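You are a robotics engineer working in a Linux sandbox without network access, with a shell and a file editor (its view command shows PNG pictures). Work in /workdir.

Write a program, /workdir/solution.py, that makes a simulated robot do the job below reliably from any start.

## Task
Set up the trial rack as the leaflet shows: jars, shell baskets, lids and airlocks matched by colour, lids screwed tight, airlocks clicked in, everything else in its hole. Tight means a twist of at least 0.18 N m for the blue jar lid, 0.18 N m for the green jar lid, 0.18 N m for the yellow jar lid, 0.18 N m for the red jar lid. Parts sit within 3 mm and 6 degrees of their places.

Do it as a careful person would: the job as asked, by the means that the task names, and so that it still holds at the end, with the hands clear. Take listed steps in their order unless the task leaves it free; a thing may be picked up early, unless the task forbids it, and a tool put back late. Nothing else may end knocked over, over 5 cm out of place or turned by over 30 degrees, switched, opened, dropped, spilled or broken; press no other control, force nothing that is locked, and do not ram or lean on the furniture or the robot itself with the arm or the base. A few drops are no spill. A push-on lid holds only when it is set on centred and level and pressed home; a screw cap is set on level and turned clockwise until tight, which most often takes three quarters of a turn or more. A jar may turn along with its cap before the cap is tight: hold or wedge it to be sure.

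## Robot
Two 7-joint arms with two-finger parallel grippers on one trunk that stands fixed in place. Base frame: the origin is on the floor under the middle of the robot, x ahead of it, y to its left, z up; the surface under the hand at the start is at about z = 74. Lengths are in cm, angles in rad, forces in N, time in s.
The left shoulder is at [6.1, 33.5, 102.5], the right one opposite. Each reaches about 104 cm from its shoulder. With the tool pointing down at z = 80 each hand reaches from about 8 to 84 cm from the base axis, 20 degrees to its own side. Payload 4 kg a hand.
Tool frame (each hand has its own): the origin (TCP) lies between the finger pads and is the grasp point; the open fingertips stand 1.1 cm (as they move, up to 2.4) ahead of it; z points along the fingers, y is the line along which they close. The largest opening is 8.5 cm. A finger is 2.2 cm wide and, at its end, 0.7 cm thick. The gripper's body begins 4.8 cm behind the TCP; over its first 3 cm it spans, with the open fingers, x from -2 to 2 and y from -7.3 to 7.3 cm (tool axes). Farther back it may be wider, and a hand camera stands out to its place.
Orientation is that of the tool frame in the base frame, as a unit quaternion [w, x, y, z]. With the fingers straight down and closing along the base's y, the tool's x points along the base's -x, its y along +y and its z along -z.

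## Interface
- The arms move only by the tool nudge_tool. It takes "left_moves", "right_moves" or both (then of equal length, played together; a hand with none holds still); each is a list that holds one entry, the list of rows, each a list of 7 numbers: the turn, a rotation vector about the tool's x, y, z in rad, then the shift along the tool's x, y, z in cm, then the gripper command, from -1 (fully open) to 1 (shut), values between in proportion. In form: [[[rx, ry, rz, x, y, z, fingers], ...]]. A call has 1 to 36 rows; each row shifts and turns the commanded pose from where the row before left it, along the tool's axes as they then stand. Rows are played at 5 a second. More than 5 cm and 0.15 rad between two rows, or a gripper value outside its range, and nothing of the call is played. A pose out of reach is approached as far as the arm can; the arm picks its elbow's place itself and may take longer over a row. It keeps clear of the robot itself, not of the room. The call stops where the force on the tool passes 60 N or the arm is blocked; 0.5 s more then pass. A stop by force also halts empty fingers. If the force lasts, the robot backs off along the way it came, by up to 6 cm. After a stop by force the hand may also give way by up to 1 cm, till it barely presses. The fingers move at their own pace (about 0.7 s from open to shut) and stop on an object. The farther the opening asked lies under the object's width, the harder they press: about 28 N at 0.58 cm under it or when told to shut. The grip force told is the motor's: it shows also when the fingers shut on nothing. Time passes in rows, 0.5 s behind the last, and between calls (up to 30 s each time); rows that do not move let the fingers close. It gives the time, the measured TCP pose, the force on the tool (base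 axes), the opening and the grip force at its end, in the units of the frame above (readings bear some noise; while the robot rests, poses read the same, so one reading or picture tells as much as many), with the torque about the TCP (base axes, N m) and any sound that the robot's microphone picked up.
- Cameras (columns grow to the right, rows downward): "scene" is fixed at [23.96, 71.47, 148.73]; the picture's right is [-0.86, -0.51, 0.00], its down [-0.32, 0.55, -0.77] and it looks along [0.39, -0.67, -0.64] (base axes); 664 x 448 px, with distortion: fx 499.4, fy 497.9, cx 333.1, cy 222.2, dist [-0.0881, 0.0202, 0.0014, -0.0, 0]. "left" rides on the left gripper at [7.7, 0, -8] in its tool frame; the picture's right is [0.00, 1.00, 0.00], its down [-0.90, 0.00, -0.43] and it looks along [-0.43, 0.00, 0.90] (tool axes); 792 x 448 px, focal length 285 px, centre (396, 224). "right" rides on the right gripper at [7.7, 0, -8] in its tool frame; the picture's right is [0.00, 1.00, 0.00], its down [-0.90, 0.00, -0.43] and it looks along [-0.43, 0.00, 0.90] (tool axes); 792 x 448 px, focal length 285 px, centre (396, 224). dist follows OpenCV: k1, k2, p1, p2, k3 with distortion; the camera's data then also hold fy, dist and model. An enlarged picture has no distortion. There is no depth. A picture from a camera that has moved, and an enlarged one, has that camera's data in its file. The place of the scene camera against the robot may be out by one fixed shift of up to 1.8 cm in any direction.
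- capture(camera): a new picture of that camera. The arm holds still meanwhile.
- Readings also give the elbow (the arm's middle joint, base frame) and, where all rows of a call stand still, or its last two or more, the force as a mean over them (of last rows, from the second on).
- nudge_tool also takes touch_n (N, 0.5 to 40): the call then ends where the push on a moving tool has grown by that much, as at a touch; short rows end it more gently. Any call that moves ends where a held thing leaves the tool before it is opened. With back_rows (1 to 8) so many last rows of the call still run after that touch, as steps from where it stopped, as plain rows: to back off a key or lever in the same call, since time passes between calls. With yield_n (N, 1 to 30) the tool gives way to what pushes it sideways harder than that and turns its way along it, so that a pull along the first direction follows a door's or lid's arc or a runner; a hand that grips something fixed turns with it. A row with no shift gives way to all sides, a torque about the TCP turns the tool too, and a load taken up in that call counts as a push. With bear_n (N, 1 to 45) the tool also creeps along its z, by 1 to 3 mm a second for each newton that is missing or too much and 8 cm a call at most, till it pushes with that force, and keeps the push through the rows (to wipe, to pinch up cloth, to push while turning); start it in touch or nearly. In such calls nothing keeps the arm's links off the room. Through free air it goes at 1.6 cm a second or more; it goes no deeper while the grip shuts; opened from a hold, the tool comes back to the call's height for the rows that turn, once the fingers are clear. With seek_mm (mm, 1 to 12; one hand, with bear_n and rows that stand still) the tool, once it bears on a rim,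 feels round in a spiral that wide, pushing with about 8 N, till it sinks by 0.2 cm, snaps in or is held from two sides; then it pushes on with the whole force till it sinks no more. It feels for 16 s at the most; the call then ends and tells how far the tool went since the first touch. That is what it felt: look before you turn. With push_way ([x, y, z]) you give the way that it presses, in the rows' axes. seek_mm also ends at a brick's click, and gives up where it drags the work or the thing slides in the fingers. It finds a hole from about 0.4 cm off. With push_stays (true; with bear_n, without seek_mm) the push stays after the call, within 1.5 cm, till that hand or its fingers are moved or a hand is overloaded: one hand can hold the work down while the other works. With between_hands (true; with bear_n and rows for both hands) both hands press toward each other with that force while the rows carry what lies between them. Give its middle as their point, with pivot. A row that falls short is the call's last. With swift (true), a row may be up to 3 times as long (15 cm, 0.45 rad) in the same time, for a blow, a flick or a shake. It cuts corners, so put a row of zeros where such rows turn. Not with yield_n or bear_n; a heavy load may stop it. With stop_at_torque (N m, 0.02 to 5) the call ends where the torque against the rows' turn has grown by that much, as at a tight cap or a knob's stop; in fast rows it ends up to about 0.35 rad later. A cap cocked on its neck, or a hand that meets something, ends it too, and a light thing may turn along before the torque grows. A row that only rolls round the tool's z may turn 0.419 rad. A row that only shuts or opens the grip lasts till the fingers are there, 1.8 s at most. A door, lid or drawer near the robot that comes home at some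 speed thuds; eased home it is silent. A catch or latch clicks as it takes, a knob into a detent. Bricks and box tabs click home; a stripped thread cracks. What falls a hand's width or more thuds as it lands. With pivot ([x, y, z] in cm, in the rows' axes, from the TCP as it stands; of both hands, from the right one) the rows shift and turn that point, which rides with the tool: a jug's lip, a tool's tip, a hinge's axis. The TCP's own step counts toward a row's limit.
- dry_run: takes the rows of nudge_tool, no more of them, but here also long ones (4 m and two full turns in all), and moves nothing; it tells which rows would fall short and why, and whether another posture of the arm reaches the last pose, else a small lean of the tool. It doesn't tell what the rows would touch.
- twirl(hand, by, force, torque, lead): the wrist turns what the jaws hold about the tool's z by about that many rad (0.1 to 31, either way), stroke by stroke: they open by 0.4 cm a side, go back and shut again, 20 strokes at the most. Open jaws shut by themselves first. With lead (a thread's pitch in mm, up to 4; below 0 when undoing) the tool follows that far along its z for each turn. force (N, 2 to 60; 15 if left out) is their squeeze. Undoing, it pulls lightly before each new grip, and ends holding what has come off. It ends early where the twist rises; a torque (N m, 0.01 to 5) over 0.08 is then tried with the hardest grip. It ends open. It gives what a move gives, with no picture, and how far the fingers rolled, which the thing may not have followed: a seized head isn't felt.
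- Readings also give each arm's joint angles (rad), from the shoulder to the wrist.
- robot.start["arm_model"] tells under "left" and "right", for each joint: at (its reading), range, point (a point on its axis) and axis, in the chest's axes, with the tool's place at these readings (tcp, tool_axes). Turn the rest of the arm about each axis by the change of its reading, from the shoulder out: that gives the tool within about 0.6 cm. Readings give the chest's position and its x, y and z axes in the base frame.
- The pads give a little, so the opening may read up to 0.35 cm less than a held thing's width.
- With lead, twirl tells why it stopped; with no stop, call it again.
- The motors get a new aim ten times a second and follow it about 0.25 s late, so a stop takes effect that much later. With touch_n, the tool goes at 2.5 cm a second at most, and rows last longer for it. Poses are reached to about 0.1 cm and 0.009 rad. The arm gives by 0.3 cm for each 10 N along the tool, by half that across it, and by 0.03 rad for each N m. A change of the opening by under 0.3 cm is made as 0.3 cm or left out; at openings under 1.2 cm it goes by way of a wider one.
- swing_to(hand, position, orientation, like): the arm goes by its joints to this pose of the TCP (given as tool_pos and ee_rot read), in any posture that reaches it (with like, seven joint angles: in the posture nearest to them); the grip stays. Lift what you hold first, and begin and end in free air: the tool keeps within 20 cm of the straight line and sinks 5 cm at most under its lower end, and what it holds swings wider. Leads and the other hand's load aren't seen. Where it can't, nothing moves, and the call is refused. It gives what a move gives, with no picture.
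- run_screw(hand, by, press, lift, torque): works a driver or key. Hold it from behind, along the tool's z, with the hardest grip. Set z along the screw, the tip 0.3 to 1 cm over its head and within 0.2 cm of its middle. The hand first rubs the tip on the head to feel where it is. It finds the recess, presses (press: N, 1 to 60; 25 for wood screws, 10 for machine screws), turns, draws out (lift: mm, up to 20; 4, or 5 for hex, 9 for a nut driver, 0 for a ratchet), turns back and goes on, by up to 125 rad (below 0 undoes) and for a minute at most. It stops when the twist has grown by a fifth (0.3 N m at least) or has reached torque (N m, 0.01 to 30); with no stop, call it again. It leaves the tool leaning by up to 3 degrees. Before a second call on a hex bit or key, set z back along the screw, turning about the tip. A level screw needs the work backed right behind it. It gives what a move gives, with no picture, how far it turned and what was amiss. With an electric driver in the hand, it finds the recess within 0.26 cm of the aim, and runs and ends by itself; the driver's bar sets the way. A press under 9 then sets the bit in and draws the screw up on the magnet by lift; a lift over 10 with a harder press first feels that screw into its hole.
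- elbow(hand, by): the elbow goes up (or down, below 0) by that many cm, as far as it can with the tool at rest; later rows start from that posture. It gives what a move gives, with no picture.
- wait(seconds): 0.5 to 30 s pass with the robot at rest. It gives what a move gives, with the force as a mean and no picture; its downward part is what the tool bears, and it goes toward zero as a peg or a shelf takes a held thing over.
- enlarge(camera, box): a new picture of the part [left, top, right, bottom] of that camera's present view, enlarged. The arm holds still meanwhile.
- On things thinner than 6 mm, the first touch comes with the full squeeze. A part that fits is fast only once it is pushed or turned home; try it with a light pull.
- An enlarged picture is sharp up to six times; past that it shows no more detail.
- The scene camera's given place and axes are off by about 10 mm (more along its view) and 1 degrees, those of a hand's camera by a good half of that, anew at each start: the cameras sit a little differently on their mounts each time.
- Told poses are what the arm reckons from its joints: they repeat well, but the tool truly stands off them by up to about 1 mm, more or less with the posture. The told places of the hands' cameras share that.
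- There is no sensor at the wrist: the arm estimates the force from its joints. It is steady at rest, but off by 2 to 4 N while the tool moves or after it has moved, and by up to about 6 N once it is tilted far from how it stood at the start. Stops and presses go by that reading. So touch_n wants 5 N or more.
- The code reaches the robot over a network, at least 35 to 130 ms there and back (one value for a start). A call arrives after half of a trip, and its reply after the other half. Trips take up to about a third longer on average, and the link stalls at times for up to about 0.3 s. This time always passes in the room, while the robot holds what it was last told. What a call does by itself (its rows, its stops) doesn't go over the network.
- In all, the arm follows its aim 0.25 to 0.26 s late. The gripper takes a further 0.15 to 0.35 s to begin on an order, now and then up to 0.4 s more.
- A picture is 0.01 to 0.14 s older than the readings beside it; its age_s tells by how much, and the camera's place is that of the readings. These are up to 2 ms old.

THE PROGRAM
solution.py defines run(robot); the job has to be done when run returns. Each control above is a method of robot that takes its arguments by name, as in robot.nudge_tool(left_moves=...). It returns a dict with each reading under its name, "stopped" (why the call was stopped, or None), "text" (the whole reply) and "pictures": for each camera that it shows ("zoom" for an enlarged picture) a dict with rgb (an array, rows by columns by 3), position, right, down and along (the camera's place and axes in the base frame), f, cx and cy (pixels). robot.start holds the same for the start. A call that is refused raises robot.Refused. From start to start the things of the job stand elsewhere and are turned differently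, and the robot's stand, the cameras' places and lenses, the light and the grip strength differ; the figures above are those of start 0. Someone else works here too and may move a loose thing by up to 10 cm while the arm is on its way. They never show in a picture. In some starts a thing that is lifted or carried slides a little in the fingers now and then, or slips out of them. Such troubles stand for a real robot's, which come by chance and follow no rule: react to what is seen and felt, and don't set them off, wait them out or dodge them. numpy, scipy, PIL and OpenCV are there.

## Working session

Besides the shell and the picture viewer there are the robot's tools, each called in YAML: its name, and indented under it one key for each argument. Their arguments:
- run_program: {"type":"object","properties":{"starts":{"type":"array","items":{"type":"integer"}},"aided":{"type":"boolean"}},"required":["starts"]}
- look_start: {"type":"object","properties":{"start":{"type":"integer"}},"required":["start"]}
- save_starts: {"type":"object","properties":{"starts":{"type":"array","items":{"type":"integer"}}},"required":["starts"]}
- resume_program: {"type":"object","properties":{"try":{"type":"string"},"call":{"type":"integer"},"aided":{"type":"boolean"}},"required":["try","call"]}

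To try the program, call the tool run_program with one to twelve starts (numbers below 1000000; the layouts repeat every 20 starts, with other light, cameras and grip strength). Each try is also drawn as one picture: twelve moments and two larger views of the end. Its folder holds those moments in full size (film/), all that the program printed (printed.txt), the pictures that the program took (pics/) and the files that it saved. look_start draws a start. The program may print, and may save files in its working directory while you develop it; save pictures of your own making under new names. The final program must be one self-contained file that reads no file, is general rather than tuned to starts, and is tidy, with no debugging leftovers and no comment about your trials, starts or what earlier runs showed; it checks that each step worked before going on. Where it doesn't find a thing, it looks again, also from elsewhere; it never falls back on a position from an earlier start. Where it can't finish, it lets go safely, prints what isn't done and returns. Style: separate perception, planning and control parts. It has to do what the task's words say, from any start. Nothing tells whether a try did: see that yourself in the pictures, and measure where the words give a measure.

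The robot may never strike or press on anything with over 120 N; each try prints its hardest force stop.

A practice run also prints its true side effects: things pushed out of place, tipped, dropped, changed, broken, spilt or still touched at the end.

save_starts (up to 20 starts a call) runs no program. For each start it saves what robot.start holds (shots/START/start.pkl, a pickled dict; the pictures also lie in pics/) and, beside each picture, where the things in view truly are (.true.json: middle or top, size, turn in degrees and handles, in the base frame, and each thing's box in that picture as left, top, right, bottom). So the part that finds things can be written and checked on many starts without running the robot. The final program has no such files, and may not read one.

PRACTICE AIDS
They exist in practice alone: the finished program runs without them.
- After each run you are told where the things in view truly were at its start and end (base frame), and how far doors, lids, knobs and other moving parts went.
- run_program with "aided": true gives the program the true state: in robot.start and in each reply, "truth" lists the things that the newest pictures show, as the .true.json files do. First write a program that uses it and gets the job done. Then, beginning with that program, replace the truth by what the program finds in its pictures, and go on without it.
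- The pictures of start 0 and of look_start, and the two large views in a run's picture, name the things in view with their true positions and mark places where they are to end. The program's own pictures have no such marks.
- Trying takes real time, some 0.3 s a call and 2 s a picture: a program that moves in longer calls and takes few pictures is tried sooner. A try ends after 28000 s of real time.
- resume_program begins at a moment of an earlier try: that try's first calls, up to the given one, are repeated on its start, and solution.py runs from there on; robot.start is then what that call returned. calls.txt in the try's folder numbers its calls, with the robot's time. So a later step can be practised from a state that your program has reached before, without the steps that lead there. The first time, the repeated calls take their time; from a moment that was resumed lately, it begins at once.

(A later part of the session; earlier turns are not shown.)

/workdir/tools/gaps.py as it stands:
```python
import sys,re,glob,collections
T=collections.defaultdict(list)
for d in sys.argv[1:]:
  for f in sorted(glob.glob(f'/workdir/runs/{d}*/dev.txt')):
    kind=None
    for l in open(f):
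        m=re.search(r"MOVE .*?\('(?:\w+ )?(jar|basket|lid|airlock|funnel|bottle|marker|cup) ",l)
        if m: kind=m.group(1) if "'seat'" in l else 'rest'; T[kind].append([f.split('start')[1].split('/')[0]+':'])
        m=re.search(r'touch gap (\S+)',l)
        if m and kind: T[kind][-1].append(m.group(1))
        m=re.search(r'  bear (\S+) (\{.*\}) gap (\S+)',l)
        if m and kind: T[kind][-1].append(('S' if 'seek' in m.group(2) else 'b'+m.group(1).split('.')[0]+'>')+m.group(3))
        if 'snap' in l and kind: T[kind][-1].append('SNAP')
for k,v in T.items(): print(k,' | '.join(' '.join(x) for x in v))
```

run_program:
  starts: [65,66,68,69,70,71,74,75,77,78,79,67]
  aided: true

```text
start 65: the program ran to its end; ended at 1349 s after 517 calls; force stops 0; side effects: none; picture: runs/016_start65/film.png
truly, at the start (base frame, cm): blue trial jar middle [60.3, -28.2, 78.9], turned 159.0 degrees; blue shell basket middle [43.3, 34.4, 78.5], turned 55.0 degrees; green trial jar middle [58.0, 18.0, 78.9], turned -90.0 degrees; green shell basket middle [49.3, -34.3, 78.5], turned 161.0 degrees; yellow trial jar middle [59.4, 25.0, 78.9], turned -93.0 degrees; yellow shell basket middle [49.5, -28.0, 78.5], turned -90.0 degrees; red trial jar middle [58.0, -36.0, 78.9], turned -90.0 degrees; red shell basket middle [50.0, 26.0, 78.5], turned -90.0 degrees; small vinegar bottle middle [37.0, -46.1, 79.6], turned 14.0 degrees; small pink funnel middle [35.6, -8.0, 77.8], turned 154.0 degrees; dosing cup middle [33.9, 7.9, 77.2], turned 89.0 degrees; batch marker middle [39.0, -1.0, 77.9], turned -90.0 degrees; blue jar lid middle [38.3, 25.7, 76.8], turned -179.0 degrees; blue airlock middle [57.2, -47.3, 78.0], turned 143.0 degrees; green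 jar lid middle [38.5, -18.4, 76.8], turned -4.0 degrees; green airlock middle [61.6, 31.1, 78.0], turned 34.0 degrees
truly, at the end (base frame, cm): blue trial jar middle [57.0, 7.7, 79.7], turned 180.0 degrees; blue shell basket middle [56.9, 7.7, 81.5], turned 54.0 degrees; green trial jar middle [57.0, -0.8, 79.7], turned -89.0 degrees; green shell basket middle [57.0, -0.8, 81.5], turned 159.0 degrees; yellow trial jar middle [57.0, -9.3, 79.7], turned -90.0 degrees; yellow shell basket middle [57.0, -9.2, 81.5], turned -91.0 degrees; red trial jar middle [57.0, -17.7, 79.7], turned -91.0 degrees; red shell basket middle [56.9, -17.7, 81.5], turned -88.0 degrees; small vinegar bottle middle [49.6, 8.0, 80.4], turned 15.0 degrees; small pink funnel middle [49.6, -0.5, 78.8], turned 162.0 degrees; dosing cup middle [49.6, -9.0, 78.0], turned 89.0 degrees; batch marker middle [49.6, -17.6, 78.7], turned -90.0 degrees; blue jar lid middle [57.0, 7.7, 84.4], turned 7.0 degrees; blue airlock middle [57.0, 7.7, 88.4], turned 140.0 degrees; green jar lid middle [57.1, -0.8, 84.4], turned 178.0 degrees; green airlock middle [57.1, -0.8, 88.4], turned 35.0 degrees
Looking again: the fingers did not get hold of the blue jar.
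The trial rack is set up.

start 66: the program ran to its end; ended at 1248 s after 470 calls; force stops 0; side effects: none; picture: runs/016_start66/film.png
truly, at the start (base frame, cm): blue trial jar middle [63.0, -28.0, 78.9], turned -90.0 degrees; blue shell basket middle [56.9, 44.5, 76.0], turned -4.0 degrees; green trial jar middle [63.0, 18.0, 78.9], turned -90.0 degrees; green shell basket middle [52.3, -37.3, 78.5], turned 16.0 degrees; yellow trial jar middle [64.3, 27.1, 78.9], turned 32.0 degrees; yellow shell basket middle [54.5, -28.0, 78.5], turned -90.0 degrees; red trial jar middle [63.0, -36.0, 78.9], turned -90.0 degrees; red shell basket middle [53.0, 27.3, 78.5], turned 127.0 degrees; small vinegar bottle middle [37.2, -23.1, 79.6], turned 78.0 degrees; small pink funnel middle [44.0, -9.0, 77.8], turned -90.0 degrees; dosing cup middle [40.0, -1.9, 77.2], turned -77.0 degrees; batch marker middle [44.0, -1.0, 77.9], turned -90.0 degrees; blue jar lid middle [41.8, 27.7, 76.8], turned -87.0 degrees; blue airlock middle [60.2, -41.7, 78.0], turned -3.0 degrees; green jar lid middle [46.3, -23.5, 76.8], turned 157.0 degrees; green airlock middle [66.8, 38.5, 78.0], turned 119.0 degrees
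truly, at the end (base frame, cm): blue trial jar middle [62.0, 7.8, 79.7], turned -91.0 degrees; blue shell basket middle [62.0, 7.8, 81.5], turned -65.0 degrees; green trial jar middle [62.1, -0.7, 79.7], turned -90.0 degrees; green shell basket middle [62.0, -0.8, 81.5], turned 21.0 degrees; yellow trial jar middle [62.0, -9.3, 79.7], turned 0.0 degrees; yellow shell basket middle [62.0, -9.3, 81.5], turned -90.0 degrees; red trial jar middle [62.0, -17.8, 79.7], turned -88.0 degrees; red shell basket middle [62.0, -17.7, 81.5], turned 126.0 degrees; small vinegar bottle middle [54.6, 8.1, 80.4], turned 71.0 degrees; small pink funnel middle [54.6, -0.5, 78.8], turned -95.0 degrees; dosing cup middle [54.6, -9.0, 78.0], turned -73.0 degrees; batch marker middle [54.6, -17.5, 78.7], turned -90.0 degrees; blue jar lid middle [62.0, 7.8, 84.4], turned 91.0 degrees; blue airlock middle [62.0, 7.8, 88.4], turned -1.0 degrees; green jar lid middle [62.1, -0.7, 84.4], turned -23.0 degrees; green airlock middle [62.1, -0.7, 88.4], turned 114.0 degrees
The trial rack is set up.

start 68: the program ran to its end; ended at 1435 s after 543 calls; force stops 0; side effects: none; picture: runs/016_start68/film.png
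truly, at the start (base frame, cm): blue trial jar middle [58.0, -13.0, 78.9], turned -90.0 degrees; blue shell basket middle [46.4, 51.9, 78.5], turned -105.0 degrees; green trial jar middle [55.7, 33.5, 78.9], turned -159.0 degrees; green shell basket middle [43.2, -20.8, 78.5], turned -22.0 degrees; yellow trial jar middle [58.0, 41.0, 78.9], turned -90.0 degrees; yellow shell basket middle [46.1, -11.9, 78.5], turned -119.0 degrees; red trial jar middle [58.0, -21.0, 78.9], turned -90.0 degrees; red shell basket middle [48.2, 44.2, 78.5], turned 139.0 degrees; small vinegar bottle middle [33.9, -0.8, 79.6], turned -118.0 degrees; small pink funnel middle [34.1, 15.4, 77.8], turned 20.0 degrees; dosing cup middle [30.2, 23.6, 76.3], turned 46.0 degrees; batch marker middle [39.0, 14.0, 77.9], turned -90.0 degrees; blue jar lid middle [36.6, 41.5, 76.8], turned -166.0 degrees; blue airlock middle [58.3, -31.6, 78.0], turned -20.0 degrees; green jar lid middle [32.5, -10.2, 76.8], turned 143.0 degrees; green airlock middle [68.4, 44.7, 75.4], turned -88.0 degrees
truly, at the end (base frame, cm): blue trial jar middle [57.0, 22.8, 79.7], turned -91.0 degrees; blue shell basket middle [57.0, 22.8, 81.5], turned -102.0 degrees; green trial jar middle [57.0, 14.2, 79.7], turned 179.0 degrees; green shell basket middle [57.0, 14.2, 81.5], turned -30.0 degrees; yellow trial jar middle [57.0, 5.7, 79.7], turned -91.0 degrees; yellow shell basket middle [57.0, 5.7, 81.5], turned -135.0 degrees; red trial jar middle [56.9, -2.7, 79.7], turned -90.0 degrees; red shell basket middle [56.9, -2.7, 81.5], turned 144.0 degrees; small vinegar bottle middle [49.5, 23.0, 80.4], turned -123.0 degrees; small pink funnel middle [49.6, 14.5, 78.8], turned 19.0 degrees; dosing cup middle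 [49.6, 6.1, 78.0], turned 51.0 degrees; batch marker middle [49.5, -2.5, 78.7], turned -91.0 degrees; blue jar lid middle [57.0, 22.8, 84.4], turned 19.0 degrees; blue airlock middle [57.0, 22.8, 88.4], turned -14.0 degrees; green jar lid middle [57.0, 14.2, 84.4], turned -40.0 degrees; green airlock middle [57.0, 14.2, 88.4], turned 43.0 degrees
Looking again: the fingers did not get hold of the yellow basket.
The trial rack is set up.

start 69: the program ran to its end; ended at 1576 s after 666 calls; force stops 0; side effects: none; picture: runs/016_start69/film.png
truly, at the start (base frame, cm): blue trial jar middle [56.8, -23.9, 78.9], turned -75.0 degrees; blue shell basket middle [41.5, 40.3, 78.5], turned -84.0 degrees; green trial jar middle [50.5, 22.3, 78.9], turned -64.0 degrees; green shell basket middle [45.0, -31.0, 78.5], turned -90.0 degrees; yellow trial jar middle [53.0, 31.0, 78.9], turned -90.0 degrees; yellow shell basket middle [45.6, -22.6, 78.5], turned -44.0 degrees; red trial jar middle [58.8, -32.8, 78.9], turned -81.0 degrees; red shell basket middle [41.2, 34.1, 78.5], turned 176.0 degrees; small vinegar bottle middle [39.3, -40.0, 79.6], turned 78.0 degrees; small pink funnel middle [31.8, -7.6, 77.8], turned -122.0 degrees; dosing cup middle [38.1, 16.5, 77.2], turned -109.0 degrees; batch marker middle [34.0, 4.0, 77.9], turned -90.0 degrees; blue jar lid middle [32.1, 33.8, 76.8], turned -43.0 degrees; blue airlock middle [56.3, -43.4, 78.0], turned 100.0 degrees; green jar lid middle [32.2, -23.2, 76.8], turned -136.0 degrees; green airlock middle [54.3, 37.6, 78.0], turned 56.0 degrees
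truly, at the end (base frame, cm): blue trial jar middle [52.1, 12.8, 79.7], turned -90.0 degrees; green trial jar middle [52.1, 4.2, 79.7], turned -89.0 degrees; green shell basket middle [52.0, 4.2, 81.5], turned -83.0 degrees; yellow trial jar middle [52.0, -4.3, 79.7], turned -89.0 degrees; yellow shell basket middle [51.9, -4.2, 81.5], turned -42.0 degrees; red trial jar middle [51.0, -35.5, 77.4], turned -55.0 degrees; red shell basket middle [41.2, 34.1, 78.5], turned 176.0 degrees; small vinegar bottle middle [44.6, 13.0, 80.4], turned 79.0 degrees; small pink funnel middle [44.6, 4.6, 78.8], turned -128.0 degrees; dosing cup middle [44.6, -3.9, 78.0], turned -84.0 degrees; batch marker middle [44.5, -12.5, 78.7], turned -90.0 degrees; blue jar lid middle [52.1, 12.8, 84.4], turned 143.0 degrees; blue airlock middle [52.1, 12.8, 88.4], turned 92.0 degrees; green jar lid middle [52.1, 4.2, 84.4], turned 37.0 degrees; green airlock middle [52.1, 4.2, 88.4], turned 49.0 degrees; yellow jar lid middle [52.0, -4.3, 84.4], turned 60.0 degrees
Looking again: the right hand did not get through (stopped in row 5 (right hand): the held thing left the tool; the commanded pose is now the measured one).
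Looking again: the fingers did not get hold of the red jar.
Looking again: the fingers did not get hold of the red jar.
Looking again: the fingers did not get hold of the red jar.
Looking again: the fingers did not get hold of the red jar.
Looking again: the fingers did not get hold of the red jar.
Looking again: the fingers did not get hold of the red jar.
Not done: red jar, red basket, red lid, red airlock.

start 70: the program ran to its end; ended at 1373 s after 521 calls; force stops 0; side effects: none; picture: runs/016_start70/film.png
truly, at the start (base frame, cm): blue trial jar middle [63.0, -18.0, 78.9], turned -90.0 degrees; blue shell basket middle [51.2, 45.7, 78.5], turned -100.0 degrees; green trial jar middle [64.7, 27.6, 78.9], turned 101.0 degrees; green shell basket middle [55.0, -26.0, 78.5], turned -90.0 degrees; yellow trial jar middle [68.1, 39.6, 78.9], turned 46.0 degrees; yellow shell basket middle [54.5, -18.0, 78.5], turned -90.0 degrees; red trial jar middle [63.0, -26.0, 78.9], turned -90.0 degrees; red shell basket middle [55.0, 36.0, 78.5], turned -90.0 degrees; small vinegar bottle middle [46.6, -37.8, 79.6], turned 156.0 degrees; small pink funnel middle [35.6, 8.6, 76.9], turned 8.0 degrees; dosing cup middle [46.6, 21.6, 77.2], turned -154.0 degrees; batch marker middle [44.0, 9.0, 77.9], turned -90.0 degrees; blue jar lid middle [41.6, 43.1, 76.8], turned -86.0 degrees; blue airlock middle [67.1, -36.4, 78.0], turned 71.0 degrees; green jar lid middle [42.4, -14.2, 76.8], turned -107.0 degrees; green airlock middle [63.2, 47.3, 78.0], turned 167.0 degrees
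truly, at the end (base frame, cm): blue trial jar middle [62.0, 17.8, 79.7], turned -90.0 degrees; blue shell basket middle [61.9, 17.8, 81.5], turned -110.0 degrees; green trial jar middle [62.0, 9.2, 79.7], turned 90.0 degrees; green shell basket middle [61.9, 9.2, 81.5], turned -86.0 degrees; yellow trial jar middle [61.9, 0.7, 79.7], turned 90.0 degrees; yellow shell basket middle [61.9, 0.7, 81.5], turned -89.0 degrees; red trial jar middle [61.9, -7.8, 79.7], turned -90.0 degrees; red shell basket middle [61.9, -7.7, 81.5], turned -94.0 degrees; small vinegar bottle middle [54.5, 18.0, 80.4], turned 156.0 degrees; small pink funnel middle [54.6, 9.5, 78.8], turned 16.0 degrees; dosing cup middle [54.5, 1.0, 78.0], turned -147.0 degrees; batch marker middle [54.4, -7.6, 78.7], turned -90.0 degrees; blue jar lid middle [62.0, 17.8, 84.4], turned 89.0 degrees; blue airlock middle [62.0, 17.8, 88.4], turned 75.0 degrees; green jar lid middle [62.0, 9.2, 84.4], turned 74.0 degrees; green airlock middle [62.0, 9.2, 88.4], turned 161.0 degrees
Looking again: the fingers did not get hold of the red lid.
The trial rack is set up.

start 71: the program ran to its end; ended at 1388 s after 533 calls; force stops 0; side effects: none; picture: runs/016_start71/film.png
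truly, at the start (base frame, cm): blue trial jar middle [70.9, -28.3, 78.9], turned -142.0 degrees; blue shell basket middle [57.2, 34.4, 78.5], turned -24.0 degrees; green trial jar middle [68.0, 18.0, 78.9], turned -90.0 degrees; green shell basket middle [61.6, -36.8, 78.5], turned 47.0 degrees; yellow trial jar middle [71.3, 27.2, 78.9], turned 168.0 degrees; yellow shell basket middle [54.5, -28.0, 78.5], turned -31.0 degrees; red trial jar middle [71.9, -36.3, 78.9], turned 76.0 degrees; red shell basket middle [60.0, 26.0, 78.5], turned -90.0 degrees; small vinegar bottle middle [52.1, -18.7, 79.6], turned 60.0 degrees; small pink funnel middle [44.1, -9.0, 77.8], turned -21.0 degrees; dosing cup middle [45.1, 0.5, 77.2], turned 114.0 degrees; batch marker middle [49.0, -1.0, 77.9], turned -90.0 degrees; blue jar lid middle [47.0, 32.1, 76.8], turned -46.0 degrees; blue airlock middle [65.8, -49.5, 77.1], turned 140.0 degrees; green jar lid middle [43.9, -31.6, 76.8], turned 0.0 degrees; green airlock middle [72.0, 38.1, 78.0], turned 18.0 degrees
truly, at the end (base frame, cm): blue trial jar middle [67.2, 7.8, 79.7], turned 179.0 degrees; green trial jar middle [67.1, -0.7, 79.7], turned -92.0 degrees; green shell basket middle [67.1, -0.7, 81.5], turned 45.0 degrees; yellow trial jar middle [67.1, -9.3, 79.7], turned -180.0 degrees; yellow shell basket middle [67.0, -9.4, 81.5], turned -25.0 degrees; red trial jar middle [67.0, -17.8, 79.7], turned 90.0 degrees; red shell basket middle [67.0, -17.7, 81.5], turned -94.0 degrees; small vinegar bottle middle [59.7, 8.0, 80.4], turned 53.0 degrees; small pink funnel middle [59.7, -0.4, 78.8], turned -24.0 degrees; dosing cup middle [59.7, -8.9, 78.0], turned 119.0 degrees; batch marker middle [59.6, -17.3,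 78.7], turned -90.0 degrees; blue jar lid middle [67.2, 7.8, 84.4], turned 132.0 degrees; blue airlock middle [67.2, 7.8, 88.4], turned 147.0 degrees; green jar lid middle [67.1, -0.7, 84.4], turned -176.0 degrees; green airlock middle [67.1, -0.7, 88.4], turned 14.0 degrees; yellow jar lid middle [67.1, -9.3, 84.4], turned -75.0 degrees
Looking again: the blue jar is not where it was.
The trial rack is set up.

start 74: the program ran to its end; ended at 3610 s after 1888 calls; force stops 0; side effects: none; picture: runs/016_start74/film.png
truly, at the start (base frame, cm): blue trial jar middle [63.2, -22.1, 78.9], turned 19.0 degrees; blue shell basket middle [49.9, 39.3, 78.5], turned -5.0 degrees; green trial jar middle [63.0, 23.0, 78.9], turned -90.0 degrees; green shell basket middle [55.0, -31.0, 78.5], turned -90.0 degrees; yellow trial jar middle [63.0, 31.0, 78.9], turned -90.0 degrees; yellow shell basket middle [49.6, -23.7, 78.5], turned -68.0 degrees; red trial jar middle [65.8, -32.6, 78.9], turned 155.0 degrees; red shell basket middle [49.7, 30.5, 78.5], turned 145.0 degrees; small vinegar bottle middle [40.3, -19.7, 79.6], turned 117.0 degrees; small pink funnel middle [37.3, -4.3, 77.8], turned 89.0 degrees; dosing cup middle [37.5, 4.4, 77.2], turned 135.0 degrees; batch marker middle [44.0, 4.0, 77.9], turned -90.0 degrees; blue jar lid middle [40.5, 32.8, 76.8], turned -136.0 degrees; blue airlock middle [67.6, -52.4, 75.4], turned -173.0 degrees; green jar lid middle [35.8, -29.0, 76.6], turned -95.0 degrees; green airlock middle [67.6, 42.6, 78.0], turned -99.0 degrees
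truly, at the end (base frame, cm): blue trial jar middle [62.0, 12.8, 79.7], turned -1.0 degrees; blue shell basket middle [62.0, 12.8, 81.5], turned -4.0 degrees; green trial jar middle [62.1, 4.3, 79.7], turned -90.0 degrees; green shell basket middle [62.1, 4.5, 81.5], turned -90.0 degrees; yellow trial jar middle [62.0, -4.3, 79.7], turned -90.0 degrees; yellow shell basket middle [62.0, -4.3, 81.5], turned -75.0 degrees; red trial jar middle [62.0, -12.7, 79.7], turned -180.0 degrees; red shell basket middle [62.0, -12.7, 81.5], turned 144.0 degrees; small vinegar bottle middle [54.5, 13.1, 80.4], turned 109.0 degrees; small pink funnel middle [54.6, 4.5, 78.8], turned 80.0 degrees; dosing cup middle [54.6, -3.9, 78.0], turned 139.0 degrees; batch marker middle [54.6, -12.5, 78.7], turned -90.0 degrees; blue jar lid middle [62.0, 12.8, 84.4], turned 37.0 degrees; blue airlock middle [67.6, -52.4, 75.4], turned -173.0 degrees; green jar lid middle [60.9, -26.0, 76.8], turned -179.0 degrees; green airlock middle [67.6, 42.6, 78.0], turned -99.0 degrees
Looking again: the blue jar is not where it was.
Looking again: the blue jar is not where it was.
Looking again: the green basket is not where it was.
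Looking again: the green lid did not go in.
Looking again: the green lid did not go in.
Looking again: the right hand did not get through (it fell short).
Looking again: the right hand did not get through (it fell short).
Looking again: the green lid did not go in.
Looking again: the green lid did not go in.
Looking again: the right hand did not get through (it fell short).
Looking again: the right hand did not get through (it fell short).
Looking again: the right hand did not get through (it fell short).
Looking again: the yellow lid did not go in.
Looking again: the red airlock did not go in.
Looking again: the blue airlock is not where it was.
Looking again: the blue airlock is not where it was.
Looking again: the blue airlock is not where it was.
Looking again: the blue airlock is not where it was.
Looking again: the blue airlock is not where it was.
Looking again: the blue airlock is not where it was.
Looking again: the blue airlock is not where it was.
Looking again: the funnel did not go in.
Not done: green lid, blue airlock, green airlock.

start 75: the program ran to its end; ended at 1313 s after 488 calls; force stops 0; side effects: none; picture: runs/016_start75/film.png
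truly, at the start (base frame, cm): blue trial jar middle [58.0, -28.0, 78.9], turned -90.0 degrees; blue shell basket middle [45.8, 32.9, 78.5], turned -178.0 degrees; green trial jar middle [61.8, 17.5, 78.9], turned 137.0 degrees; green shell basket middle [48.1, -36.6, 78.5], turned 175.0 degrees; yellow trial jar middle [58.0, 26.0, 78.9], turned -90.0 degrees; yellow shell basket middle [49.5, -28.0, 78.5], turned -90.0 degrees; red trial jar middle [65.5, -37.0, 78.6], turned 127.0 degrees; red shell basket middle [50.0, 26.0, 78.5], turned -90.0 degrees; small vinegar bottle middle [41.4, -13.9, 79.6], turned 123.0 degrees; small pink funnel middle [31.0, -0.4, 76.9], turned -126.0 degrees; dosing cup middle [34.9, -9.7, 77.2], turned -158.0 degrees; batch marker middle [39.0, -1.0, 77.9], turned -90.0 degrees; blue jar lid middle [38.3, 29.6, 76.8], turned -25.0 degrees; blue airlock middle [59.9, -47.4, 78.0], turned -70.0 degrees; green jar lid middle [42.9, -27.7, 76.8], turned -8.0 degrees; green airlock middle [63.1, 44.5, 75.4], turned -179.0 degrees
truly, at the end (base frame, cm): blue trial jar middle [57.1, 7.8, 79.7], turned -90.0 degrees; blue shell basket middle [57.1, 7.9, 81.5], turned -175.0 degrees; green trial jar middle [57.1, -0.7, 79.7], turned -179.0 degrees; green shell basket middle [57.1, -0.7, 81.5], turned 179.0 degrees; yellow trial jar middle [57.1, -9.2, 79.7], turned -91.0 degrees; yellow shell basket middle [57.1, -9.2, 81.5], turned -91.0 degrees; red trial jar middle [57.1, -17.8, 79.7], turned 90.0 degrees; red shell basket middle [57.1, -17.8, 81.5], turned -90.0 degrees; small vinegar bottle middle [49.7, 8.0, 80.4], turned 133.0 degrees; small pink funnel middle [49.7, -0.5, 78.8], turned -124.0 degrees; dosing cup middle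 [49.7, -9.0, 78.0], turned -155.0 degrees; batch marker middle [49.6, -17.4, 78.7], turned -90.0 degrees; blue jar lid middle [57.1, 7.8, 84.4], turned 153.0 degrees; blue airlock middle [57.1, 7.8, 88.4], turned -76.0 degrees; green jar lid middle [57.1, -0.7, 84.4], turned 177.0 degrees; green airlock middle [57.1, -0.7, 88.4], turned 138.0 degrees
The trial rack is set up.

start 77: the program ran to its end; ended at 1380 s after 515 calls; force stops 0; side effects: none; picture: runs/016_start77/film.png
truly, at the start (base frame, cm): blue trial jar middle [63.0, -18.0, 78.9], turned -90.0 degrees; blue shell basket middle [50.1, 47.9, 78.5], turned -9.0 degrees; green trial jar middle [66.5, 28.7, 78.9], turned 70.0 degrees; green shell basket middle [53.6, -26.2, 78.5], turned -37.0 degrees; yellow trial jar middle [63.0, 36.0, 78.9], turned -90.0 degrees; yellow shell basket middle [47.7, -11.7, 78.5], turned -89.0 degrees; red trial jar middle [62.6, -27.2, 78.9], turned -90.0 degrees; red shell basket middle [55.0, 36.0, 78.5], turned -90.0 degrees; small vinegar bottle middle [44.6, -33.4, 79.6], turned 90.0 degrees; small pink funnel middle [38.7, 1.9, 77.8], turned 67.0 degrees; dosing cup middle [37.2, 10.8, 77.2], turned -67.0 degrees; batch marker middle [44.0, 9.0, 77.9], turned -90.0 degrees; blue jar lid middle [44.2, 39.6, 76.8], turned 150.0 degrees; blue airlock middle [65.4, -35.3, 78.0], turned -39.0 degrees; green jar lid middle [35.7, -21.6, 76.5], turned -28.0 degrees; green airlock middle [70.0, 49.0, 77.1], turned -175.0 degrees
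truly, at the end (base frame, cm): blue trial jar middle [62.0, 17.8, 79.7], turned -88.0 degrees; blue shell basket middle [62.0, 17.8, 81.5], turned -14.0 degrees; green trial jar middle [61.9, 9.3, 79.7], turned 89.0 degrees; green shell basket middle [61.8, 9.3, 81.5], turned -39.0 degrees; yellow trial jar middle [62.0, 0.7, 79.7], turned -90.0 degrees; yellow shell basket middle [62.1, 0.8, 81.5], turned -86.0 degrees; red trial jar middle [62.0, -7.7, 79.7], turned -91.0 degrees; red shell basket middle [62.0, -7.7, 81.5], turned -95.0 degrees; small vinegar bottle middle [54.5, 18.0, 80.4], turned 88.0 degrees; small pink funnel middle [54.6, 9.6, 78.8], turned 66.0 degrees; dosing cup middle [54.5, 0.9, 78.0], turned -61.0 degrees; batch marker middle [54.6, -7.6, 78.7], turned -90.0 degrees; blue jar lid middle [62.0, 17.8, 84.4], turned -26.0 degrees; blue airlock middle [62.0, 17.8, 88.4], turned -33.0 degrees; green jar lid middle [61.9, 9.3, 84.4], turned 74.0 degrees; green airlock middle [61.9, 9.3, 88.4], turned 179.0 degrees
Looking again: the fingers did not get hold of the blue basket.
The trial rack is set up.

start 78: the program ran to its end; ended at 1681 s after 712 calls; force stops 0; side effects: none; picture: runs/016_start78/film.png
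truly, at the start (base frame, cm): blue trial jar middle [71.9, -32.4, 78.9], turned 173.0 degrees; blue shell basket middle [59.8, 36.8, 78.5], turned -95.0 degrees; green trial jar middle [73.0, 18.0, 78.9], turned -90.0 degrees; green shell basket middle [64.0, -41.2, 78.5], turned 85.0 degrees; yellow trial jar middle [73.0, 26.0, 78.9], turned -90.0 degrees; yellow shell basket middle [63.9, -29.8, 78.5], turned 112.0 degrees; red trial jar middle [81.2, -34.7, 78.5], turned 108.0 degrees; red shell basket middle [65.0, 26.0, 78.5], turned -90.0 degrees; small vinegar bottle middle [57.2, -20.6, 79.6], turned -125.0 degrees; small pink funnel middle [45.6, 0.9, 76.9], turned -15.0 degrees; dosing cup middle [48.3, 10.0, 77.2], turned 165.0 degrees; batch marker middle [54.0, -1.0, 77.9], turned -90.0 degrees; blue jar lid middle [45.6, 26.9, 76.5], turned -16.0 degrees; blue airlock middle [80.3, -43.9, 77.1], turned 67.0 degrees; green jar lid middle [52.0, -28.0, 76.8], turned 95.0 degrees; green airlock middle [72.2, 37.2, 78.0], turned -161.0 degrees
truly, at the end (base frame, cm): blue trial jar middle [72.0, 7.8, 79.7], turned 178.0 degrees; blue shell basket middle [72.0, 7.8, 81.5], turned -109.0 degrees; green trial jar middle [72.0, -0.8, 79.7], turned -92.0 degrees; green shell basket middle [72.0, -0.8, 81.5], turned 77.0 degrees; yellow trial jar middle [72.0, -9.2, 79.7], turned -91.0 degrees; yellow shell basket middle [72.0, -9.2, 81.5], turned 105.0 degrees; red trial jar middle [81.3, -34.5, 78.5], turned 112.0 degrees; red shell basket middle [65.0, 26.0, 78.5], turned -90.0 degrees; small vinegar bottle middle [64.7, 8.1, 80.4], turned -123.0 degrees; small pink funnel middle [64.6, -0.5, 78.8], turned -8.0 degrees; dosing cup middle [64.6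, -9.0, 78.0], turned 172.0 degrees; batch marker middle [64.6, -17.5, 78.7], turned -90.0 degrees; blue jar lid middle [72.0, 7.8, 84.4], turned -132.0 degrees; blue airlock middle [72.0, 7.8, 88.4], turned 71.0 degrees; green jar lid middle [72.0, -0.8, 84.4], turned -86.0 degrees; green airlock middle [72.0, -0.8, 88.4], turned -158.0 degrees
Looking again: the red jar is not where it was.
Looking again: the red jar is not where it was.
Looking again: the red jar is not where it was.
Looking again: the fingers did not get hold of the red jar.
Looking again: the red jar is not where it was.
Looking again: the red jar is not where it was.
Looking again: the red jar is not where it was.
Not done: red jar, red basket, red lid, red airlock.

start 79: the program ran to its end; ended at 1285 s after 477 calls; force stops 0; side effects: none; picture: runs/016_start79/film.png
truly, at the start (base frame, cm): blue trial jar middle [63.0, -28.0, 78.9], turned -90.0 degrees; blue shell basket middle [57.3, 43.2, 76.0], turned 56.0 degrees; green trial jar middle [65.2, 17.4, 78.9], turned 103.0 degrees; green shell basket middle [58.7, -41.2, 78.5], turned 165.0 degrees; yellow trial jar middle [67.2, 25.4, 78.9], turned 110.0 degrees; yellow shell basket middle [53.4, -31.4, 78.5], turned 149.0 degrees; red trial jar middle [66.3, -34.4, 78.9], turned -180.0 degrees; red shell basket middle [49.3, 25.4, 78.5], turned 107.0 degrees; small vinegar bottle middle [38.5, -26.5, 79.6], turned 171.0 degrees; small pink funnel middle [44.4, -11.5, 77.8], turned -84.0 degrees; dosing cup middle [39.4, 7.7, 77.2], turned 27.0 degrees; batch marker middle [44.0, -1.0, 77.9], turned -90.0 degrees; blue jar lid middle [41.0, 31.9, 76.8], turned 95.0 degrees; blue airlock middle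 [69.9, -49.5, 77.1], turned -54.0 degrees; green jar lid middle [46.0, -28.0, 76.8], turned -90.0 degrees; green airlock middle [63.0, 34.0, 78.0], turned -90.0 degrees
truly, at the end (base frame, cm): blue trial jar middle [62.1, 7.8, 79.7], turned -90.0 degrees; green trial jar middle [62.1, -0.8, 79.7], turned 89.0 degrees; green shell basket middle [62.1, -0.8, 81.5], turned 159.0 degrees; yellow trial jar middle [62.1, -9.3, 79.7], turned 90.0 degrees; yellow shell basket middle [62.0, -9.3, 81.5], turned 154.0 degrees; red trial jar middle [62.1, -17.8, 79.7], turned -179.0 degrees; red shell basket middle [62.1, -17.8, 81.5], turned 109.0 degrees; small vinegar bottle middle [54.6, 8.0, 80.4], turned 175.0 degrees; small pink funnel middle [54.6, -0.4, 78.8], turned -88.0 degrees; dosing cup middle [54.7, -9.0, 78.0], turned 28.0 degrees; batch marker middle [54.6, -17.5, 78.7], turned -90.0 degrees; blue jar lid middle [62.1, 7.8, 84.4], turned -91.0 degrees; blue airlock middle [62.1, 7.8, 88.4], turned -52.0 degrees; green jar lid middle [62.1, -0.8, 84.4], turned 99.0 degrees; green airlock middle [62.1, -0.8, 88.4], turned -91.0 degrees; yellow jar lid middle [62.1, -9.3, 84.4], turned -126.0 degrees
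The trial rack is set up.

start 67: the program ran to its end; ended at 1513 s after 563 calls; force stops 0; side effects: none; picture: runs/016_start67/film.png
truly, at the start (base frame, cm): blue trial jar middle [74.1, -32.5, 78.9], turned -19.0 degrees; blue shell basket middle [62.7, 31.9, 78.5], turned 60.0 degrees; green trial jar middle [73.0, 13.0, 78.9], turned -90.0 degrees; green shell basket middle [64.2, -44.0, 78.5], turned 92.0 degrees; yellow trial jar middle [75.2, 22.6, 78.9], turned -52.0 degrees; yellow shell basket middle [64.5, -33.0, 78.5], turned -90.0 degrees; red trial jar middle [71.7, -42.3, 78.9], turned -28.0 degrees; red shell basket middle [65.0, 21.0, 78.5], turned -90.0 degrees; small vinegar bottle middle [56.7, -49.6, 79.6], turned 16.0 degrees; small pink funnel middle [48.6, -1.4, 77.8], turned 154.0 degrees; dosing cup middle [47.4, 6.9, 77.2], turned 176.0 degrees; batch marker middle [54.0, -6.0, 77.9], turned -90.0 degrees; blue jar lid middle [50.4, 23.8, 76.8], turned 124.0 degrees; blue airlock middle [73.0, -49.0, 78.0], turned -90.0 degrees; green jar lid middle [51.6, -29.6, 76.8], turned -80.0 degrees; green airlock middle [80.1, 33.1, 77.1], turned -107.0 degrees
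truly, at the end (base frame, cm): blue trial jar middle [72.1, 2.8, 79.7], turned -1.0 degrees; blue shell basket middle [72.1, 2.9, 81.5], turned 59.0 degrees; green trial jar middle [72.0, -5.8, 79.7], turned -90.0 degrees; green shell basket middle [72.0, -5.8, 81.5], turned 93.0 degrees; yellow trial jar middle [72.1, -14.2, 79.7], turned 1.0 degrees; yellow shell basket middle [72.1, -14.2, 81.5], turned -92.0 degrees; red trial jar middle [72.0, -22.8, 79.7], turned 0.0 degrees; red shell basket middle [72.0, -22.7, 81.5], turned -91.0 degrees; small vinegar bottle middle [64.7, 3.0, 80.4], turned 17.0 degrees; small pink funnel middle [64.7, -5.5, 78.8], turned 147.0 degrees; dosing cup middle [64.7, -13.9, 78.0], turned 172.0 degrees; batch marker middle [64.6, -22.4, 78.7], turned -90.0 degrees; blue jar lid middle [72.1, 2.8, 84.4], turned -64.0 degrees; blue airlock middle [72.1, 2.8, 88.4], turned -87.0 degrees; green jar lid middle [72.0, -5.8, 84.4], turned 100.0 degrees; green airlock middle [72.0, -5.8, 88.4], turned -108.0 degrees
Looking again: the green jar is not where it was.
The trial rack is set up.
```

```bash
cd /workdir
python3 tools/gaps.py 016 | sed 's/| 74:[^|]*//g' | cut -c1-900 | grep "^marker\|^funnel\|^rest"; for s in 65 68 70 77 71 67; do echo == $s; grep -B2 -A2 "MISHAP" runs/016_start$s/dev.txt | cut -c1-210 | grep -v MISHAP; done
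```

```text
funnel 65: -0.03 | 66: -0.05 | 67: -0.05 | 68: -0.00 | 69: 0.01 | 70: 0.15 | 71: 0.00 | 75: -0.03 | 77: -0.00 | 78: 1.86 -0.06 | 79: -0.05
marker 65: 2.26 0.03 | 66: 0.03 | 67: -0.06 | 68: 0.03 | 69: 0.05 | 70: 2.18 0.05 | 71: 2.19 -0.02 | 75: 2.19 2.18 2.20 -0.01 | 77: 0.03 | 78: -0.04 | 79: 0.15
rest 68: -0.18
== 65
[39 86s] MOVE 0.1s ('blue jar [ 60.26 -28.23  78.96] tilt0.0 yaw-111 truth[ 60.3 -28.2  78.9] tilt0 yaw159.0', 'right', 'cost 0.4 tilt 0', 5.2, 6.6, 'seat')
[41 112s]   refit 1 sup 0.88 n46 share 0.85 [-0.    0.   -0.   -0.   -0.01 -0.08] blue jar [ 60.25 -28.23  78.96] tilt0.0 yaw-111 truth[ 60.3 -28.2  78.9] tilt0 yaw159.0 over inf
[78 178s] update 6s 12 missing [] found ['blue jar [ 57.35 -27.12  78.94] tilt0.0 yaw76 truth[ 57.4 -27.1  78.9] tilt0 yaw166.0']
[78 178s] MOVE 0.1s ('blue jar [ 57.35 -27.12  78.94] tilt0.0 yaw76 truth[ 57.4 -27.1  78.9] tilt0 yaw166.0', 'right', 'cost 0.4 tilt 0', 5.2, 6.6, 'seat')
== 68
[150 350s] MOVE 0.2s ('yellow basket [ 46.17 -11.9   78.5 ] tilt0.0 yaw62 truth[ 46.1 -11.9  78.5] tilt0 yaw-120.0', 'right', 'cost 0.1 tilt 0', 6.6, 6.0, 'seat')
[152 357s]   refit 1 sup 0.95 n117 share 0.97 [ 0.02  0.04 -0.02  0.01 -0.05  0.01] yellow basket [ 46.18 -11.86  78.49] tilt0.0 yaw62 truth[ 46.1 -11.9  78.5] tilt0 yaw-120.0 over inf
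[191 426s] update 4s 12 missing [] found ['yellow basket [ 48.05 -19.73  78.48] tilt0.0 yaw82 truth[ 48.  -19.7  78.5] tilt0 yaw-127.0']
[191 426s] MOVE 0.2s ('yellow basket [ 48.05 -19.73  78.48] tilt0.0 yaw82 truth[ 48.  -19.7  78.5] tilt0 yaw-127.0', 'right', 'cost 0.1 tilt 0', 6.6, 6.0, 'seat')
== 70
[265 786s] MOVE 0.3s ('red lid [45.95 28.11 76.77] tilt0.0 yaw142', 'left', 'cost 0.2 tilt 0', 2.0, 7.0, 'seat')
[267 792s]   refit 1 sup 0.95 n135 share 0.97 [-0.02 -0.16  0.    0.07 -0.04  0.01] red lid [45.93 27.95 76.78] tilt0.0 yaw142 over inf
[300 857s] update 3s 12 missing [] found ['red lid [48.86 36.87 76.81] tilt0.0 yaw-94']
[300 857s] MOVE 0.2s ('red lid [48.86 36.87 76.81] tilt0.0 yaw-94', 'left', 'cost 0.2 tilt 0', 2.0, 7.0, 'seat')
== 77
[106 261s] MOVE 0.2s ('blue basket [50.13 47.89 78.43] tilt0.0 yaw159 truth[50.1 47.9 78.5] tilt0 yaw-9.0', 'left', 'cost 0.1 tilt 0', 6.6, 6.0, 'seat')
[108 267s]   refit 1 sup 0.96 n115 share 0.92 [ 0.03 -0.19  0.01  0.05 -0.07  0.03] blue basket [50.16 47.7  78.43] tilt0.0 yaw159 truth[50.1 47.9 78.5] tilt0 yaw-9.0 over inf
[145 336s] update 4s 12 missing [] found ['blue basket [57.52 42.4  78.43] tilt0.0 yaw139 truth[57.4 42.5 78.5] tilt0 yaw-11.0']
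[145 336s] MOVE 0.2s ('blue basket [57.52 42.4  78.43] tilt0.0 yaw139 truth[57.4 42.5 78.5] tilt0 yaw-11.0', 'left', 'cost 0.1 tilt 0', 6.6, 6.0, 'seat')
== 71
[36 78s] MOVE 0.3s ('blue jar [ 70.96 -28.18  78.93] tilt0.0 yaw-142 truth[ 70.9 -28.3  78.9] tilt0 yaw-142.0', 'right', 'cost 0.7 tilt 20', 4.7, 6.6, 'seat')
[38 104s]   refit 1 sup 0.29 n34 share 0.11 [ 0.22  0.03 -0.    0.    0.01  0.66] blue jar None truth[ 62.3 -26.7  78.9] tilt0 yaw-132.0 over inf
[67 160s] update 5s 12 missing [] found ['blue jar [ 62.38 -26.59  78.92] tilt0.0 yaw48 truth[ 62.3 -26.7  78.9] tilt0 yaw-132.0']
[67 160s] MOVE 0.3s ('blue jar [ 62.38 -26.59  78.92] tilt0.0 yaw48 truth[ 62.3 -26.7  78.9] tilt0 yaw-132.0', 'right', 'cost 0.7 tilt 20', 4.7, 6.6, 'seat')
== 67
[53 141s] MOVE 0.8s ('green jar [73.03 13.08 78.98] tilt0.0 yaw-90 truth[73.  13.  78.9] tilt0 yaw-90.0', 'left', 'cost 1.0 tilt 20', 5.2, 6.6, 'seat')
[55 147s]   refit 1 sup 0.16 n34 share 0.12 [ 0.04 -0.03  0.    0.   -0.    0.24] green jar None truth[75.7 15.7 78.9] tilt0 yaw-90.0 over inf
[86 204s] update 5s 12 missing [] found ['green jar [75.73 15.73 78.96] tilt0.0 yaw90 truth[75.7 15.7 78.9] tilt0 yaw-90.0']
[86 204s] MOVE 2.4s ('red jar [ 71.83 -42.26  78.91] tilt0.0 yaw-28 truth[ 71.7 -42.3  78.9] tilt0 yaw-28.0', 'right', 'cost 0.5 tilt 0', 5.2, 6.6, 'seat')
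```

```bash
cd /workdir; echo == 69; grep -A9 "left the tool" runs/016_start69/dev.txt | grep -v MISHAP | head -8| cut -c1-230; echo == 78; grep "red jar" runs/016_start78/dev.txt | grep -v MISHAP | cut -c1-230 | head -12; echo == 74; head -12 runs/016_start74/dev.txt | cut -c1-300
```

```text
== 69
[98 230s]   call nudge_tool right {} [57.86, -30.48, 92.33] F [0.8, -1.4, -0.7] T [0.21, 0.2, 0.14] o 0.0 ['stopped in row 5 (right hand): the held thing left the tool; the commanded pose is now the measured one']
[130 288s]   LOST ['red airlock']
[130 288s] update 7s 12 missing [] found ['red jar [ 50.36 -35.87  77.65] tilt90.0 yaw-105 truth[ 50.5 -35.8  77.4] tilt90 yaw-51.0']
[130 288s] MOVE 0.8s ('red jar [ 50.36 -35.87  77.65] tilt90.0 yaw-105 truth[ 50.5 -35.8  77.4] tilt90 yaw-51.0', 'right', 'cost 4.2 tilt 62', 7.2, 5.9, 'seat')
[132 300s]   refit 1 sup 0.94 n82 share 1.00 [ 0.05 -0.01  0.02 -0.67 -0.69 -0.15] red jar [ 50.41 -35.88  77.67] tilt90.1 yaw-105 truth[ 50.5 -35.8  77.4] tilt90 yaw-51.0 over inf
[169 368s] update 5s 12 missing [] found ['red jar [ 50.37 -35.87  77.65] tilt90.1 yaw-105 truth[ 50.5 -35.8  77.4] tilt90 yaw-51.0']
[169 368s] MOVE 0.8s ('red jar [ 50.37 -35.87  77.65] tilt90.1 yaw-105 truth[ 50.5 -35.8  77.4] tilt90 yaw-51.0', 'right', 'cost 4.2 tilt 62', 7.2, 5.9, 'seat')
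[171 377s]   refit 1 sup 0.94 n82 share 0.98 [ 0.03  0.04  0.02 -0.04  0.14  0.12] red jar [ 50.39 -35.84  77.67] tilt90.0 yaw-105 truth[ 50.5 -35.8  77.4] tilt90 yaw-51.0 over inf
== 78
[36 78s] update 22s 12 missing [] found ['red jar [ 81.23 -34.67  78.64] tilt14.4 yaw108 truth[ 81.2 -34.7  78.5] tilt14 yaw108.0', 'blue lid [45.66 27.01 76.43] tilt15.1 yaw-66 truth[45.6 26.9 76.5] tilt15 yaw-16.0', 'red airlock
[70 181s] MOVE 1.2s ('red jar [ 81.23 -34.67  78.64] tilt14.4 yaw108 truth[ 81.2 -34.7  78.5] tilt14 yaw108.0', 'right', 'cost 1.0 tilt 30', 4.7, 6.6, 'seat')
[72 188s]   refit 1 sup 0.33 n2 share 1.00 [-0.04  0.11  0.   -0.03 -0.   -0.21] red jar None truth[ 81.2 -34.7  78.5] tilt14 yaw108.0 over inf
[102 244s] update 3s 12 missing [] found ['red jar [ 81.25 -34.68  78.61] tilt14.5 yaw108 truth[ 81.2 -34.7  78.5] tilt14 yaw108.0']
[102 244s] MOVE 1.1s ('red jar [ 81.25 -34.68  78.61] tilt14.5 yaw108 truth[ 81.2 -34.7  78.5] tilt14 yaw108.0', 'right', 'cost 1.0 tilt 30', 4.7, 6.6, 'seat')
[104 253s]   refit 1 sup 0.33 n2 share 1.00 [-0.06 -0.04  0.    0.01 -0.01  0.03] red jar None truth[ 81.2 -34.7  78.5] tilt14 yaw108.0 over inf
[136 312s] update 3s 12 missing [] found ['red jar [ 81.25 -34.69  78.61] tilt14.5 yaw108 truth[ 81.2 -34.7  78.5] tilt14 yaw108.0']
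[136 312s] MOVE 1.2s ('red jar [ 81.25 -34.69  78.61] tilt14.5 yaw108 truth[ 81.2 -34.7  78.5] tilt14 yaw108.0', 'right', 'cost 1.0 tilt 30', 4.7, 6.6, 'seat')
[138 322s]   refit 1 sup 0.33 n2 share 1.00 [-0.03  0.12  0.   -0.03 -0.   -0.23] red jar None truth[ 81.2 -34.7  78.5] tilt14 yaw108.0 over inf
[168 378s] update 3s 12 missing [] found ['red jar [ 81.24 -34.68  78.65] tilt14.5 yaw108 truth[ 81.2 -34.7  78.5] tilt14 yaw108.0']
[168 378s] MOVE 1.4s ('red jar [ 81.24 -34.68  78.65] tilt14.5 yaw108 truth[ 81.2 -34.7  78.5] tilt14 yaw108.0', 'right', 'cost 1.0 tilt 30', 4.7, 6.6, 'seat')
[170 388s]   refit 1 sup 0.43 n3 share 1.00 [-0.52 -0.17  0.09  6.01  1.91  9.45] red jar [ 80.74 -34.84  78.73] tilt16.8 yaw118 truth[ 81.2 -34.7  78.5] tilt14 yaw108.0 over inf
== 74
[38 82s] calibrate [58.94 -0.11 77.92] 6 {'left': array([ 0.6 , -0.09,  1.2 , -0.72, -0.33,  0.12]), 'right': array([-0.02,  0.36, -2.29,  0.16, -0.11, -0.05])}
[38 82s] update 21s 12 missing [] found ['green lid [ 35.74 -29.13  76.48] tilt16.3 yaw-69 truth[ 35.8 -29.   76.6] tilt16 yaw-95.0', 'blue airlock [ 67.62 -52.68  75.4 ] tilt89.8 yaw-88 truth[ 67.6 -52.4  75.4] tilt88 yaw-173.0']
[38 82s] MOVE 0.3s ('blue jar [ 63.18 -22.21  78.95] tilt0.0 yaw-161 truth[ 63.2 -22.1  78.9] tilt0 yaw19.0', 'right', 'cost 0.6 tilt 20', 4.7, 6.6, 'seat')
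[40 109s]   refit 1 sup 0.87 n34 share 0.12 [-0.08  0.09  0.    0.   -0.01 -0.29] blue jar None truth[ 63.2 -22.1  78.9] tilt0 yaw19.0 over inf
[40 109s] MISHAP the blue jar is not where it was
[71 168s] update 3s 12 missing [] found ['blue jar [ 63.18 -22.2   78.95] tilt0.0 yaw-160 truth[ 63.2 -22.1  78.9] tilt0 yaw19.0']
[71 168s] MOVE 0.2s ('blue jar [ 63.18 -22.2   78.95] tilt0.0 yaw-160 truth[ 63.2 -22.1  78.9] tilt0 yaw19.0', 'right', 'cost 0.6 tilt 20', 4.7, 6.6, 'seat')
[73 176s]   refit 1 sup 0.84 n34 share 0.11 [-0.06  0.1  -0.   -0.    0.01  0.14] blue jar None truth[ 63.2 -22.1  78.9] tilt0 yaw19.0 over inf
[73 176s] MISHAP the blue jar is not where it was
[104 235s] update 4s 12 missing [] found ['blue jar [ 63.17 -22.2   78.97] tilt0.0 yaw-160 truth[ 63.2 -22.1  78.9] tilt0 yaw19.0']
[104 235s] MOVE 0.3s ('blue jar [ 63.17 -22.2   78.97] tilt0.0 yaw-160 truth[ 63.2 -22.1  78.9] tilt0 yaw19.0', 'right', 'cost 0.6 tilt 20', 4.7, 6.6, 'seat')
[106 244s]   LOST ['green basket truth[ 55.  -31.   78.5] tilt0 yaw-90.0']
```

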